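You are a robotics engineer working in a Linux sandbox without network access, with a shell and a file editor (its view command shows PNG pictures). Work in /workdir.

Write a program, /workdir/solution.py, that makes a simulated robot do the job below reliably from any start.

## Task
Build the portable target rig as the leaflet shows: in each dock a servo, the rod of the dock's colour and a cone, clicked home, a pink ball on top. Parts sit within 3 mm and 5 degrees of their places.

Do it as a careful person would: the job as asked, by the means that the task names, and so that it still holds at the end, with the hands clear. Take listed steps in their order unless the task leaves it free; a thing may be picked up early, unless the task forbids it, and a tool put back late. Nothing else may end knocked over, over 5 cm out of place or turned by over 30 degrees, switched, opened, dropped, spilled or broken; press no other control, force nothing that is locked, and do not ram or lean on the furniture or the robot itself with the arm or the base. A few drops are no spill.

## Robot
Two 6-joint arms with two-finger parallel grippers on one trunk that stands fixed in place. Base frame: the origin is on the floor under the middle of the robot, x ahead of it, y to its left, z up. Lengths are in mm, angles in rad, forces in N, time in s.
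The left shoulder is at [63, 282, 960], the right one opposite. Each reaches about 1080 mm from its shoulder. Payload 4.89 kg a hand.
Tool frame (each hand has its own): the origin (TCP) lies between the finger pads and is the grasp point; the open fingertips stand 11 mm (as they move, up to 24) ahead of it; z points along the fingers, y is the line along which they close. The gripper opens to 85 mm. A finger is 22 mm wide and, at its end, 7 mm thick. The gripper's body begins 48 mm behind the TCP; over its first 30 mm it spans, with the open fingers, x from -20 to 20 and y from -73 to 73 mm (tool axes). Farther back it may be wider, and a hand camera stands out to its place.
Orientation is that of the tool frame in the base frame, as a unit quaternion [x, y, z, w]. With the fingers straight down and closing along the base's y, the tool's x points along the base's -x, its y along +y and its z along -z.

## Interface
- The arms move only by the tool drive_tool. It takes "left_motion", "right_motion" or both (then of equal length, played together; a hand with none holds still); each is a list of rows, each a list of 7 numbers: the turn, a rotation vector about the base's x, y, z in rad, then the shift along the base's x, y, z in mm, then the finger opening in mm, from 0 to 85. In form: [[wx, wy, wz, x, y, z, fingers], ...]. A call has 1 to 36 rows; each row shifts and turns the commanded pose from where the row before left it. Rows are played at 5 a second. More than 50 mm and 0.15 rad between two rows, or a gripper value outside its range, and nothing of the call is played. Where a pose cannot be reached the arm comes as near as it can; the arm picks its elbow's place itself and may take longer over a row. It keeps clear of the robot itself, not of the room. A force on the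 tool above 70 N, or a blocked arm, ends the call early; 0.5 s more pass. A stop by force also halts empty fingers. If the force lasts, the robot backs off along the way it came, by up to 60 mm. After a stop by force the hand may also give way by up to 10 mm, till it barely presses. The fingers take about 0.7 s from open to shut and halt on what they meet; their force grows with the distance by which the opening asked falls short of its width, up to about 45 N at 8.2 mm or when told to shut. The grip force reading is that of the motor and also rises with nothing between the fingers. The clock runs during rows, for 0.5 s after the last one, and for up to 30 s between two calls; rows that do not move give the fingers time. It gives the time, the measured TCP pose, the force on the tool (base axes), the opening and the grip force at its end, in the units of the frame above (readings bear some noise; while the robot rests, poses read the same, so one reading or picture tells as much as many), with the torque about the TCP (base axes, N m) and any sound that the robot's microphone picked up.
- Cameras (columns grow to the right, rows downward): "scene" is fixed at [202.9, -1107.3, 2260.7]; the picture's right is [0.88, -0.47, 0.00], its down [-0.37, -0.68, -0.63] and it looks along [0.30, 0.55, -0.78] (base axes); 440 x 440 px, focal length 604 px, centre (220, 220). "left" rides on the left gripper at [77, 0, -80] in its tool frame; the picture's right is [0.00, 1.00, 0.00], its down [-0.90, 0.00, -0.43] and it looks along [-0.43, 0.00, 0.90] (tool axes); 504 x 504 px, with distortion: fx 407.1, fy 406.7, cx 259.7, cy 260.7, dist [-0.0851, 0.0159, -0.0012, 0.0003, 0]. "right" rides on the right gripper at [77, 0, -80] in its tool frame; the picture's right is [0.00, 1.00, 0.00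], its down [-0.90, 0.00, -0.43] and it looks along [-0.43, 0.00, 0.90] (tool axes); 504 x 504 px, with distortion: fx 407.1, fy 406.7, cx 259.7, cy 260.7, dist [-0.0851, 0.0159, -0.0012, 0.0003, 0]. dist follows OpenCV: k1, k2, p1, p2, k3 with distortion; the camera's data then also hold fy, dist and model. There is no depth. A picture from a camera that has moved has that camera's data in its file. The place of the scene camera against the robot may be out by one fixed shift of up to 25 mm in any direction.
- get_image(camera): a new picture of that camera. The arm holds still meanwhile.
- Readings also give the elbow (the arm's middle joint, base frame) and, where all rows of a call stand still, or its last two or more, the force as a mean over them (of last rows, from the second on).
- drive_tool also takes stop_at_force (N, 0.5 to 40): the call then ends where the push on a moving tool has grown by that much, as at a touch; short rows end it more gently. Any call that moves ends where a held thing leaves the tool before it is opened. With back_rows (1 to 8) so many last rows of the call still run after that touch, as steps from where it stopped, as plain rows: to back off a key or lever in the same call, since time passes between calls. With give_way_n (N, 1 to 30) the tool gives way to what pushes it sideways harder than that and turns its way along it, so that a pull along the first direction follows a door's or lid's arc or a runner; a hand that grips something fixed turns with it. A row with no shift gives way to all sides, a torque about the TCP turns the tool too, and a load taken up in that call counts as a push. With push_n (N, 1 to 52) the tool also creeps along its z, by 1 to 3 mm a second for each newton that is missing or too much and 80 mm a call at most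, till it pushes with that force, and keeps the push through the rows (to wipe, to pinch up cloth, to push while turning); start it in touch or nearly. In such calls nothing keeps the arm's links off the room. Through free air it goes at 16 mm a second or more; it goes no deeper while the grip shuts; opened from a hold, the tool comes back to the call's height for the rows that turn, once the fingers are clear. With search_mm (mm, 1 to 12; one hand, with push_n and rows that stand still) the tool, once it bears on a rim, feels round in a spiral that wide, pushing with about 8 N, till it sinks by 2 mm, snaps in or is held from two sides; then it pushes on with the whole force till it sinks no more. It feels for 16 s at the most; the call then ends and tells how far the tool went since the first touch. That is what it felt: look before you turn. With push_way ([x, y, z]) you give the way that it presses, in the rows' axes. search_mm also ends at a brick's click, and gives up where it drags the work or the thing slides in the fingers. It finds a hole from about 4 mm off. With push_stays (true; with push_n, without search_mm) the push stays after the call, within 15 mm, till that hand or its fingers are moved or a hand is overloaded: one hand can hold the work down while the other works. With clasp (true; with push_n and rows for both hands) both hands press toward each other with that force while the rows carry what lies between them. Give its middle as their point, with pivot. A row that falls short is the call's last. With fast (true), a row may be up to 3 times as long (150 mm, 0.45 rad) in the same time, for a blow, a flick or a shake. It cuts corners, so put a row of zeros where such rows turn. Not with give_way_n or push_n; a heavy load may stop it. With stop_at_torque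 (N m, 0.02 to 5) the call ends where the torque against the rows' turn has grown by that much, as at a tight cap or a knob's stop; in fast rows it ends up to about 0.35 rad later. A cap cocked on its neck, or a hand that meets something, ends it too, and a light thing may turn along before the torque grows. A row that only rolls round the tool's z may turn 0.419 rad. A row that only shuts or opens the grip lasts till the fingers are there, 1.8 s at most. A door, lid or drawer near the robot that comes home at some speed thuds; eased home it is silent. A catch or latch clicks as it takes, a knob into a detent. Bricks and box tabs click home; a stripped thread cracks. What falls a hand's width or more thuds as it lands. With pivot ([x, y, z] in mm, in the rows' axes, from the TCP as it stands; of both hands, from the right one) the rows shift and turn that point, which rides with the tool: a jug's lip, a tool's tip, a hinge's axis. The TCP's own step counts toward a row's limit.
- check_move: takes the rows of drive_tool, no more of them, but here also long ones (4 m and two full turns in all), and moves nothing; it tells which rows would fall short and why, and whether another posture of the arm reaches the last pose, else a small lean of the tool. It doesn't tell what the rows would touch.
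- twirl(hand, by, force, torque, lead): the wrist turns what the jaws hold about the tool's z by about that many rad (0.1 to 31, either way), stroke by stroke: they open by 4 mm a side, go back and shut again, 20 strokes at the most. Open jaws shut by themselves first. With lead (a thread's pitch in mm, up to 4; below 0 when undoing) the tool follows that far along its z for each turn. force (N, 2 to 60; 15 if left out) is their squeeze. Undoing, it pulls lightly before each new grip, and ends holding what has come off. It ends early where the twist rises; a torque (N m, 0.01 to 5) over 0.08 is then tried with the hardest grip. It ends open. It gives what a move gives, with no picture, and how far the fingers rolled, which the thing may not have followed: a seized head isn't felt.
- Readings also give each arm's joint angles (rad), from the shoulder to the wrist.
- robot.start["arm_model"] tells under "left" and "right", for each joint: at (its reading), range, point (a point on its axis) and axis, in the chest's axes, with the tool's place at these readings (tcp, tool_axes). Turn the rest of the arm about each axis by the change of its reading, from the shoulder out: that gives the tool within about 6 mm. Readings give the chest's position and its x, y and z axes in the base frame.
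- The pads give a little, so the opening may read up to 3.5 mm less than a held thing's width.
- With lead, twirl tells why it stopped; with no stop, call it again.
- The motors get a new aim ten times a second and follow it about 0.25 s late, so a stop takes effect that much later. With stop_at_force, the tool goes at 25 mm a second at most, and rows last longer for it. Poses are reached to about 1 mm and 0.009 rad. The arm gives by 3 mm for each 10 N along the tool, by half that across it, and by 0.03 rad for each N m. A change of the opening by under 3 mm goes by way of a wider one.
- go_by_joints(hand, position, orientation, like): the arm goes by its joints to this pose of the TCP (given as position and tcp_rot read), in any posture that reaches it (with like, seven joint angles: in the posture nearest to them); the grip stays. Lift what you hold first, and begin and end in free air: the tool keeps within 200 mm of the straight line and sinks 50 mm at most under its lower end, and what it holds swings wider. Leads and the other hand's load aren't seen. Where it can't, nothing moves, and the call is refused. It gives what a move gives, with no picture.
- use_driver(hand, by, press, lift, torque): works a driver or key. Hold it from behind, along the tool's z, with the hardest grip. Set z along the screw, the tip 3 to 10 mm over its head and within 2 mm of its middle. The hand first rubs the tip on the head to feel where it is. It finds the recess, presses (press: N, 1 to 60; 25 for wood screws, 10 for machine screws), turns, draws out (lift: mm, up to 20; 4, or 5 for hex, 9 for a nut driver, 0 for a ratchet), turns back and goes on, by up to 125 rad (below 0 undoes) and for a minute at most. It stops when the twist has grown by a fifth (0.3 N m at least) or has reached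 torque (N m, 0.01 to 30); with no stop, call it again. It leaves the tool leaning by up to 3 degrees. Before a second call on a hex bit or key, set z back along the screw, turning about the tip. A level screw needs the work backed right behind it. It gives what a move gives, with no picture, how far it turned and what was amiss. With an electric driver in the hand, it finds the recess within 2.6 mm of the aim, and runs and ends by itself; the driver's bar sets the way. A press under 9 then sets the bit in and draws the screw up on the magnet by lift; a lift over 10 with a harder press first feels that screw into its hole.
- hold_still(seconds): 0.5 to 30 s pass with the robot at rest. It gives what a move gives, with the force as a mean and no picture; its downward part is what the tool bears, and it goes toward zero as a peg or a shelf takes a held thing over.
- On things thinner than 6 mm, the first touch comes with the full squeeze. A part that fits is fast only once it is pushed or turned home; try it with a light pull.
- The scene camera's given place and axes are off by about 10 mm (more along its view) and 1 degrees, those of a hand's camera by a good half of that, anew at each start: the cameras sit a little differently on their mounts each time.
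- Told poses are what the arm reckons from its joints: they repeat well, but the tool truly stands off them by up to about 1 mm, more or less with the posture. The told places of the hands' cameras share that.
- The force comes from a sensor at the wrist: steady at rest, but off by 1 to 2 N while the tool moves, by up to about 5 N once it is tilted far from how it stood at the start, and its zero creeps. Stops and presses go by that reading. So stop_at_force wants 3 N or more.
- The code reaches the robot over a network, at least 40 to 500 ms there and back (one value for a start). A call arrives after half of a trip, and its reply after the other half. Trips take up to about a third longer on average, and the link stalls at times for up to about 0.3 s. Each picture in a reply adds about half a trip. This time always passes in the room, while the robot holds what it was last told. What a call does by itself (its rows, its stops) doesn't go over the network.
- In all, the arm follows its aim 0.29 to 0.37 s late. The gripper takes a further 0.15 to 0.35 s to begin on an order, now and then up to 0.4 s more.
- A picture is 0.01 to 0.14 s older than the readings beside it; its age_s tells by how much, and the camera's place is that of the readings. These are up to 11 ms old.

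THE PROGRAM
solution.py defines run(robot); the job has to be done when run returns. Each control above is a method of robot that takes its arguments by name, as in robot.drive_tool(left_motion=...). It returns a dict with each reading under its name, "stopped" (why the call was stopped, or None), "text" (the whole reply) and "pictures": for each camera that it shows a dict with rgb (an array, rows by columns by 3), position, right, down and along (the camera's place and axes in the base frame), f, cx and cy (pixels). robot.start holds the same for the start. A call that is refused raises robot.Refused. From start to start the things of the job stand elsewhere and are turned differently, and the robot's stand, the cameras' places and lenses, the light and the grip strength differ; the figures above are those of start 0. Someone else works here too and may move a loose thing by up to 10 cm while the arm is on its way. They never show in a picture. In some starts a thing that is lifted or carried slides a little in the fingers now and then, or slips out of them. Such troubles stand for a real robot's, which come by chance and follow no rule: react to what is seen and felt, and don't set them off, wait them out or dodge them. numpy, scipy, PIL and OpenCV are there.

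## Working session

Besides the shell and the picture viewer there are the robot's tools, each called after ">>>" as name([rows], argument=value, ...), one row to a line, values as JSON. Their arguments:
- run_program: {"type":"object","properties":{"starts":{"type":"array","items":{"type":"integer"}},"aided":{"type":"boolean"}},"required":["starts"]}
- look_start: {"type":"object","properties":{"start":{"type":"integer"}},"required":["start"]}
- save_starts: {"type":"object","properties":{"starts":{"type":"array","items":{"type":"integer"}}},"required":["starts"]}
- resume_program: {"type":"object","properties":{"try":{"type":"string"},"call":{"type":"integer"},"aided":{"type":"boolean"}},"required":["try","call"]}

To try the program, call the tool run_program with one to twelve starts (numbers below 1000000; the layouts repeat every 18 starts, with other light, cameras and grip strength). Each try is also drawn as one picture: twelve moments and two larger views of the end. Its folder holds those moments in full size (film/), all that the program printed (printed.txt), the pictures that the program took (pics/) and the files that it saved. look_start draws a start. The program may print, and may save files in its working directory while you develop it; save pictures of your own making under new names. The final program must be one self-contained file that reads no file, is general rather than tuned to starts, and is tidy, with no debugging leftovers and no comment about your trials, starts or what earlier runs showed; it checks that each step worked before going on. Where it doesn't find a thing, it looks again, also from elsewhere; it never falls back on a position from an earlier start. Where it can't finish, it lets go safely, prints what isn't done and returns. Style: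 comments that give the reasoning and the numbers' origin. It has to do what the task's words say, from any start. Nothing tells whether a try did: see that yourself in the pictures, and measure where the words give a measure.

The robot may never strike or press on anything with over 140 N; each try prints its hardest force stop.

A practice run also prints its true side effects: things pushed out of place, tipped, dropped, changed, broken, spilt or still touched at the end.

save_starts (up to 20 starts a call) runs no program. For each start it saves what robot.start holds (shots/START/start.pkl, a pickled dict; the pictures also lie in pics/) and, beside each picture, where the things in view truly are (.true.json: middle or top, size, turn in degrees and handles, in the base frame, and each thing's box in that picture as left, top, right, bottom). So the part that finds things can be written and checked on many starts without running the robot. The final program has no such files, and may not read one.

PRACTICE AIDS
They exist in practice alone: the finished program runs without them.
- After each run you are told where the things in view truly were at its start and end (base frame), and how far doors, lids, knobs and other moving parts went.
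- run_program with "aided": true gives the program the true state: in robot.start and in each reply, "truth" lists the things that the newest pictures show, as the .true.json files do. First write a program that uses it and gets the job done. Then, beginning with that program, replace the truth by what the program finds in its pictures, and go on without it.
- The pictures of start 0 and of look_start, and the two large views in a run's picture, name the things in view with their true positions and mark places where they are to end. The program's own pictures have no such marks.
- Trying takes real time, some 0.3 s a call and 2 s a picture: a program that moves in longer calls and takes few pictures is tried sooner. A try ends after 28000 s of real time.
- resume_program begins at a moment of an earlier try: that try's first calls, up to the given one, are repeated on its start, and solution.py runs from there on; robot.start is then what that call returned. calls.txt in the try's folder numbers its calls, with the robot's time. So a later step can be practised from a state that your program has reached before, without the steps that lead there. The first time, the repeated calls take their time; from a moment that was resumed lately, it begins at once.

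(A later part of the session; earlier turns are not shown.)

View /tmp/a.png

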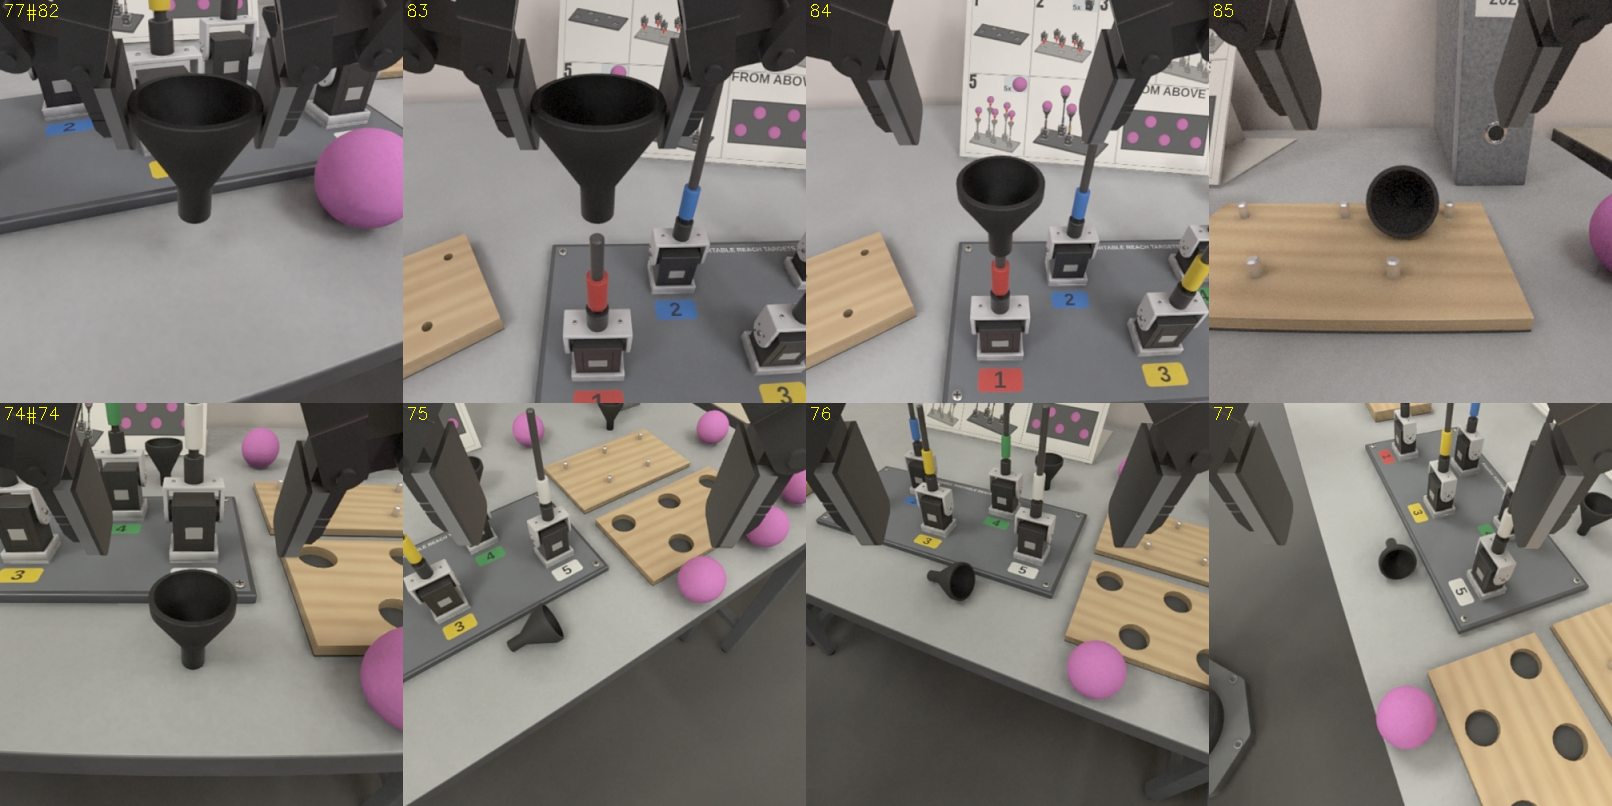

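>>> run_program(starts=[78,79,80,81,82,83])

```text
start 78: the program ran to its end; ended at 770 s after 368 calls; force stops 0; side effects: none; picture: runs/032_start78/film.png
truly, at the start (base frame, mm): target ball middle [1019.0, -110.0, 769.0], turned 170.0 degrees; target ball middle [642.0, -334.0, 769.0], turned 150.0 degrees; target ball middle [800.0, -541.0, 769.0], turned -156.0 degrees; target ball middle [665.0, -91.0, 769.0], turned 66.0 degrees; target ball middle [635.0, -470.0, 769.0], turned -37.0 degrees; target servo middle [782.0, 513.0, 782.0], turned 62.0 degrees; red grip rod middle [872.0, 269.0, 787.0], turned -87.0 degrees; ball cone middle [851.0, -45.0, 779.0], turned 71.0 degrees; target servo middle [663.0, 261.0, 782.0], turned 69.0 degrees; blue grip rod middle [937.0, 377.0, 827.0], turned -87.0 degrees; ball cone middle [642.0, -194.0, 769.0], turned -39.0 degrees; target servo middle [686.0, 97.0, 782.0], turned -174.0 degrees; yellow grip rod middle [869.0, 339.0, 797.0], turned -87.0 degrees; ball cone middle [898.0, -318.0, 779.0], turned 82.0 degrees; target servo middle [1022.0, 243.0, 782.0], turned 160.0 degrees; green grip rod middle [944.0, 237.0, 817.0], turned -87.0 degrees
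truly, at the end (base frame, mm): target ball middle [790.0, -170.0, 1008.0], turned 121.0 degrees; target ball middle [870.0, -95.0, 1028.0], turned 165.0 degrees; target ball middle [870.0, 55.0, 1048.0], turned -101.0 degrees; target ball middle [790.0, 130.0, 968.0], turned 82.0 degrees; target ball middle [790.0, -20.0, 988.0], turned -7.0 degrees; target servo middle [790.0, -20.0, 795.0], turned 90.0 degrees; red grip rod middle [790.0, 130.0, 862.0], turned -102.0 degrees; ball cone middle [870.0, 55.0, 999.0], turned 75.0 degrees; target servo middle [790.0, -170.0, 795.0], turned 90.0 degrees; blue grip rod middle [870.0, 55.0, 902.0], turned -115.0 degrees; ball cone middle [870.0, -95.0, 979.0], turned -39.0 degrees; target servo middle [870.0, 55.0, 795.0], turned 90.0 degrees; yellow grip rod middle [790.0, -20.0, 872.0], turned -100.0 degrees; ball cone middle [790.0, -20.0, 939.0], turned 98.0 degrees; target servo middle [790.0, 130.0, 795.0], turned 92.0 degrees; green grip rod middle [870.0, -95.0, 892.0], turned -116.0 degrees
The rig is built.
cpu 78 views 110 MB 258

start 79: the program ran to its end; ended at 936 s after 409 calls; force stops 0; side effects: none; picture: runs/032_start79/film.png
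truly, at the start (base frame, mm): target ball middle [771.0, -284.0, 775.0], turned -150.0 degrees; target ball middle [970.0, -225.0, 769.0], turned -142.0 degrees; target ball middle [942.0, -584.0, 769.0], turned 117.0 degrees; target ball middle [686.0, -124.0, 769.0], turned 147.0 degrees; target ball middle [678.0, -218.0, 769.0], turned 169.0 degrees; target servo middle [652.0, 281.0, 782.0], turned 112.0 degrees; red grip rod middle [785.0, 221.0, 787.0], turned -84.0 degrees; ball cone middle [1000.0, 98.0, 769.0], turned 164.0 degrees; target servo middle [1070.0, 346.0, 782.0], turned -43.0 degrees; blue grip rod middle [844.0, 332.0, 827.0], turned -84.0 degrees; ball cone middle [1002.0, -57.0, 769.0], turned 27.0 degrees; target servo middle [858.0, 415.0, 782.0], turned 153.0 degrees; yellow grip rod middle [778.0, 291.0, 797.0], turned -84.0 degrees; ball cone middle [1073.0, -243.0, 769.0], turned 61.0 degrees; target servo middle [668.0, 127.0, 782.0], turned -157.0 degrees; green grip rod middle [858.0, 193.0, 817.0], turned -84.0 degrees
truly, at the end (base frame, mm): target ball middle [790.0, -70.0, 988.0], turned -109.0 degrees; target ball middle [870.0, -145.0, 1028.0], turned 173.0 degrees; target ball middle [870.0, 5.0, 1048.0], turned 147.0 degrees; target ball middle [790.0, -220.0, 1008.0], turned 131.0 degrees; target ball middle [790.0, 80.0, 968.0], turned -175.0 degrees; target servo middle [790.0, -220.0, 795.0], turned 90.0 degrees; red grip rod middle [790.0, 80.0, 862.0], turned -99.0 degrees; ball cone middle [790.0, -70.0, 939.0], turned 165.0 degrees; target servo middle [790.0, 80.0, 795.0], turned -90.0 degrees; blue grip rod middle [870.0, 5.0, 902.0], turned -102.0 degrees; ball cone middle [790.0, -220.0, 959.0], turned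 -60.0 degrees; target servo middle [870.0, 5.0, 795.0], turned 90.0 degrees; yellow grip rod middle [790.0, -70.0, 872.0], turned -116.0 degrees; ball cone middle [870.0, -145.0, 979.0], turned 59.0 degrees; target servo middle [790.0, -70.0, 795.0], turned -90.0 degrees; green grip rod middle [870.0, -145.0, 892.0], turned -113.0 degrees
the cone is not where it was; looking again
The rig is built.
cpu 106 views 120 MB 257

start 80: the program ran to its end; ended at 811 s after 372 calls; force stops 0; side effects: none; picture: runs/032_start80/film.png
truly, at the start (base frame, mm): target ball middle [1010.0, 44.0, 769.0], turned -16.0 degrees; target ball middle [1070.0, -191.0, 769.0], turned 137.0 degrees; target ball middle [850.0, -449.0, 769.0], turned -45.0 degrees; target ball middle [650.0, -82.0, 769.0], turned -124.0 degrees; target ball middle [707.0, -314.0, 775.0], turned -90.0 degrees; target servo middle [716.0, 459.0, 782.0], turned -177.0 degrees; red grip rod middle [849.0, 380.0, 787.0], turned -91.0 degrees; ball cone middle [992.0, 127.0, 769.0], turned 159.0 degrees; target servo middle [760.0, 354.0, 782.0], turned 47.0 degrees; blue grip rod middle [920.0, 484.0, 827.0], turned -91.0 degrees; ball cone middle [1048.0, -76.0, 769.0], turned -92.0 degrees; target servo middle [1034.0, 365.0, 782.0], turned -112.0 degrees; yellow grip rod middle [850.0, 450.0, 797.0], turned -91.0 degrees; ball cone middle [968.0, -438.0, 769.0], turned -143.0 degrees; target servo middle [672.0, 176.0, 782.0], turned -128.0 degrees; green grip rod middle [918.0, 344.0, 817.0], turned -91.0 degrees
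truly, at the end (base frame, mm): target ball middle [870.0, 155.0, 1048.0], turned 19.0 degrees; target ball middle [790.0, -70.0, 1008.0], turned 132.0 degrees; target ball middle [790.0, 80.0, 988.0], turned 0.0 degrees; target ball middle [790.0, 230.0, 968.0], turned -93.0 degrees; target ball middle [870.0, 5.0, 1028.0], turned -75.0 degrees; target servo middle [870.0, 155.0, 795.0], turned 90.0 degrees; red grip rod middle [790.0, 230.0, 862.0], turned -104.0 degrees; ball cone middle [790.0, -70.0, 959.0], turned -158.0 degrees; target servo middle [790.0, 80.0, 795.0], turned 90.0 degrees; blue grip rod middle [870.0, 155.0, 902.0], turned -117.0 degrees; ball cone middle [870.0, 5.0, 979.0], turned -93.0 degrees; target servo middle [790.0, 230.0, 795.0], turned -90.0 degrees; yellow grip rod middle [790.0, 80.0, 872.0], turned -122.0 degrees; ball cone middle [870.0, 155.0, 999.0], turned -97.0 degrees; target servo middle [870.0, 5.0, 795.0], turned -90.0 degrees; green grip rod middle [870.0, 5.0, 892.0], turned -108.0 degrees
The rig is built.
cpu 88 views 114 MB 258

start 81: the program ran to its end; ended at 842 s after 390 calls; force stops 0; side effects: none; picture: runs/032_start81/film.png
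truly, at the start (base frame, mm): target ball middle [652.0, -193.0, 769.0], turned -152.0 degrees; target ball middle [949.0, -125.0, 769.0], turned 66.0 degrees; target ball middle [790.0, -564.0, 769.0], turned 18.0 degrees; target ball middle [698.0, -324.0, 775.0], turned -84.0 degrees; target ball middle [669.0, -82.0, 769.0], turned 63.0 degrees; target servo middle [912.0, 264.0, 782.0], turned -50.0 degrees; red grip rod middle [757.0, 319.0, 787.0], turned -99.0 degrees; ball cone middle [756.0, -34.0, 779.0], turned -116.0 degrees; target servo middle [953.0, 444.0, 782.0], turned 69.0 degrees; blue grip rod middle [842.0, 412.0, 827.0], turned -99.0 degrees; ball cone middle [685.0, -410.0, 781.0], turned 44.0 degrees; target servo middle [649.0, 117.0, 782.0], turned 107.0 degrees; yellow grip rod middle [768.0, 388.0, 797.0], turned -99.0 degrees; ball cone middle [982.0, -479.0, 756.0], turned -168.0 degrees; target servo middle [668.0, 482.0, 782.0], turned 144.0 degrees; green grip rod middle [821.0, 274.0, 817.0], turned -99.0 degrees
truly, at the end (base frame, mm): target ball middle [790.0, 130.0, 968.0], turned -121.0 degrees; target ball middle [870.0, -95.0, 1028.0], turned 67.0 degrees; target ball middle [790.0, -20.0, 988.0], turned 48.0 degrees; target ball middle [790.0, -170.0, 1008.0], turned -69.0 degrees; target ball middle [870.0, 55.0, 1048.0], turned 78.0 degrees; target servo middle [870.0, 55.0, 795.0], turned -90.0 degrees; red grip rod middle [790.0, 130.0, 862.0], turned -115.0 degrees; ball cone middle [870.0, 55.0, 999.0], turned -86.0 degrees; target servo middle [790.0, -20.0, 795.0], turned 90.0 degrees; blue grip rod middle [870.0, 55.0, 902.0], turned -129.0 degrees; ball cone middle [790.0, -20.0, 939.0], turned 76.0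 degrees; target servo middle [790.0, -170.0, 795.0], turned 91.0 degrees; yellow grip rod middle [790.0, -20.0, 872.0], turned -116.0 degrees; ball cone middle [790.0, -170.0, 959.0], turned -39.0 degrees; target servo middle [870.0, -95.0, 795.0], turned 90.0 degrees; green grip rod middle [870.0, -95.0, 892.0], turned -127.0 degrees
The rig is built.
cpu 96 views 118 MB 258

start 82: the program ran to its end; ended at 785 s after 359 calls; force stops 0; side effects: none; picture: runs/032_start82/film.png
truly, at the start (base frame, mm): target ball middle [845.0, -622.0, 769.0], turned 104.0 degrees; target ball middle [951.0, -243.0, 769.0], turned 23.0 degrees; target ball middle [783.0, -508.0, 775.0], turned -90.0 degrees; target ball middle [785.0, -284.0, 775.0], turned -10.0 degrees; target ball middle [629.0, -534.0, 769.0], turned -134.0 degrees; target servo middle [742.0, 264.0, 782.0], turned 30.0 degrees; red grip rod middle [902.0, 231.0, 787.0], turned -91.0 degrees; ball cone middle [664.0, -210.0, 769.0], turned -150.0 degrees; target servo middle [802.0, 411.0, 782.0], turned 21.0 degrees; blue grip rod middle [975.0, 334.0, 827.0], turned -91.0 degrees; ball cone middle [914.0, -447.0, 779.0], turned 142.0 degrees; target servo middle [671.0, 134.0, 782.0], turned 148.0 degrees; yellow grip rod middle [904.0, 301.0, 797.0], turned -91.0 degrees; ball cone middle [723.0, -583.0, 769.0], turned 82.0 degrees; target servo middle [675.0, 344.0, 782.0], turned -73.0 degrees; green grip rod middle [972.0, 194.0, 817.0], turned -91.0 degrees
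truly, at the end (base frame, mm): target ball middle [790.0, -70.0, 988.0], turned 149.0 degrees; target ball middle [870.0, -145.0, 1028.0], turned 15.0 degrees; target ball middle [790.0, -220.0, 1008.0], turned -75.0 degrees; target ball middle [790.0, 80.0, 968.0], turned -113.0 degrees; target ball middle [870.0, 5.0, 1048.0], turned -89.0 degrees; target servo middle [870.0, 5.0, 795.0], turned 90.0 degrees; red grip rod middle [790.0, 80.0, 862.0], turned -105.0 degrees; ball cone middle [870.0, -145.0, 979.0], turned -135.0 degrees; target servo middle [790.0, 80.0, 795.0], turned -90.0 degrees; blue grip rod middle [870.0, 5.0, 902.0], turned -107.0 degrees; ball cone middle [790.0, 80.0, 919.0], turned -173.0 degrees; target servo middle [870.0, -145.0, 795.0], turned 90.0 degrees; yellow grip rod middle [790.0, -70.0, 872.0], turned -118.0 degrees; ball cone middle [790.0, -70.0, 939.0], turned 129.0 degrees; target servo middle [790.0, -70.0, 795.0], turned -90.0 degrees; green grip rod middle [870.0, -145.0, 892.0], turned -119.0 degrees
The rig is built.
cpu 94 views 110 MB 264

start 83: the program ran to its end; ended at 938 s after 390 calls; force stops 0; side effects: none; picture: runs/032_start83/film.png
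truly, at the start (base frame, mm): target ball middle [783.0, -282.0, 775.0], turned -90.0 degrees; target ball middle [783.0, -370.0, 775.0], turned -90.0 degrees; target ball middle [958.0, -175.0, 769.0], turned -64.0 degrees; target ball middle [697.0, -558.0, 769.0], turned -168.0 degrees; target ball middle [651.0, -380.0, 769.0], turned -9.0 degrees; target servo middle [660.0, 203.0, 782.0], turned 33.0 degrees; red grip rod middle [882.0, 274.0, 787.0], turned -60.0 degrees; ball cone middle [966.0, -460.0, 779.0], turned 3.0 degrees; target servo middle [697.0, 409.0, 782.0], turned 22.0 degrees; blue grip rod middle [890.0, 400.0, 827.0], turned -60.0 degrees; ball cone middle [695.0, -127.0, 769.0], turned 63.0 degrees; target servo middle [743.0, 305.0, 782.0], turned -5.0 degrees; yellow grip rod middle [847.0, 335.0, 797.0], turned -60.0 degrees; ball cone middle [849.0, -47.0, 779.0], turned 19.0 degrees; target servo middle [972.0, 141.0, 782.0], turned -68.0 degrees; green grip rod middle [960.0, 279.0, 817.0], turned -60.0 degrees
truly, at the end (base frame, mm): target ball middle [870.0, -95.0, 1028.0], turned -89.0 degrees; target ball middle [790.0, -170.0, 1008.0], turned -75.0 degrees; target ball middle [790.0, -20.0, 988.0], turned -93.0 degrees; target ball middle [790.0, 130.0, 968.0], turned -108.0 degrees; target ball middle [870.0, 55.0, 1048.0], turned 5.0 degrees; target servo middle [870.0, -95.0, 795.0], turned 90.0 degrees; red grip rod middle [790.0, 130.0, 862.0], turned -76.0 degrees; ball cone middle [790.0, 130.0, 919.0], turned 47.0 degrees; target servo middle [870.0, 55.0, 795.0], turned -90.0 degrees; blue grip rod middle [870.0, 55.0, 902.0], turned -95.0 degrees; ball cone middle [870.0, 55.0, 999.0], turned 113.0 degrees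; target servo middle [790.0, -20.0, 795.0], turned -90.0 degrees; yellow grip rod middle [790.0, -20.0, 872.0], turned -73.0 degrees; ball cone middle [790.0, -20.0, 939.0], turned 20.0 degrees; target servo middle [790.0, -170.0, 795.0], turned -90.0 degrees; green grip rod middle [870.0, -95.0, 892.0], turned -87.0 degrees
the cone has slipped from the fingers; looking again
The rig is built.
cpu 115 views 119 MB 257
```

```bash
cd /workdir; ls; wc -l src/*.py
```

```text
ba0.py
build.py
cache
cal0.pkl
dev.py
drops.py
e1.py
e2.py
e3.py
ed.py
final_v1.py
mc.py
me.py
mf.py
mk.sh
mod0.py
mont.py
pics
rr.py
runs
sheet.py
shots
solution.py
src
start0
t.py
t1.py
t2.py
t3.py
takes.py
td.py
tp.py
truth.py
v
vm.py
x_ball.py
x_collect.py
x_cone.py
x_debug.py
x_drop.py
x_probe.py
x_t.py
xlib.py
   167 src/10_geometry.py
   212 src/20_models.py
   282 src/30_vision.py
    90 src/35_plate.py
   143 src/37_ground.py
   235 src/40_arm.py
   163 src/45_grips.py
   204 src/47_plan.py
    98 src/50_hands.py
   214 src/60_finding.py
    70 src/65_close.py
   426 src/70_job.py
  2304 total
```

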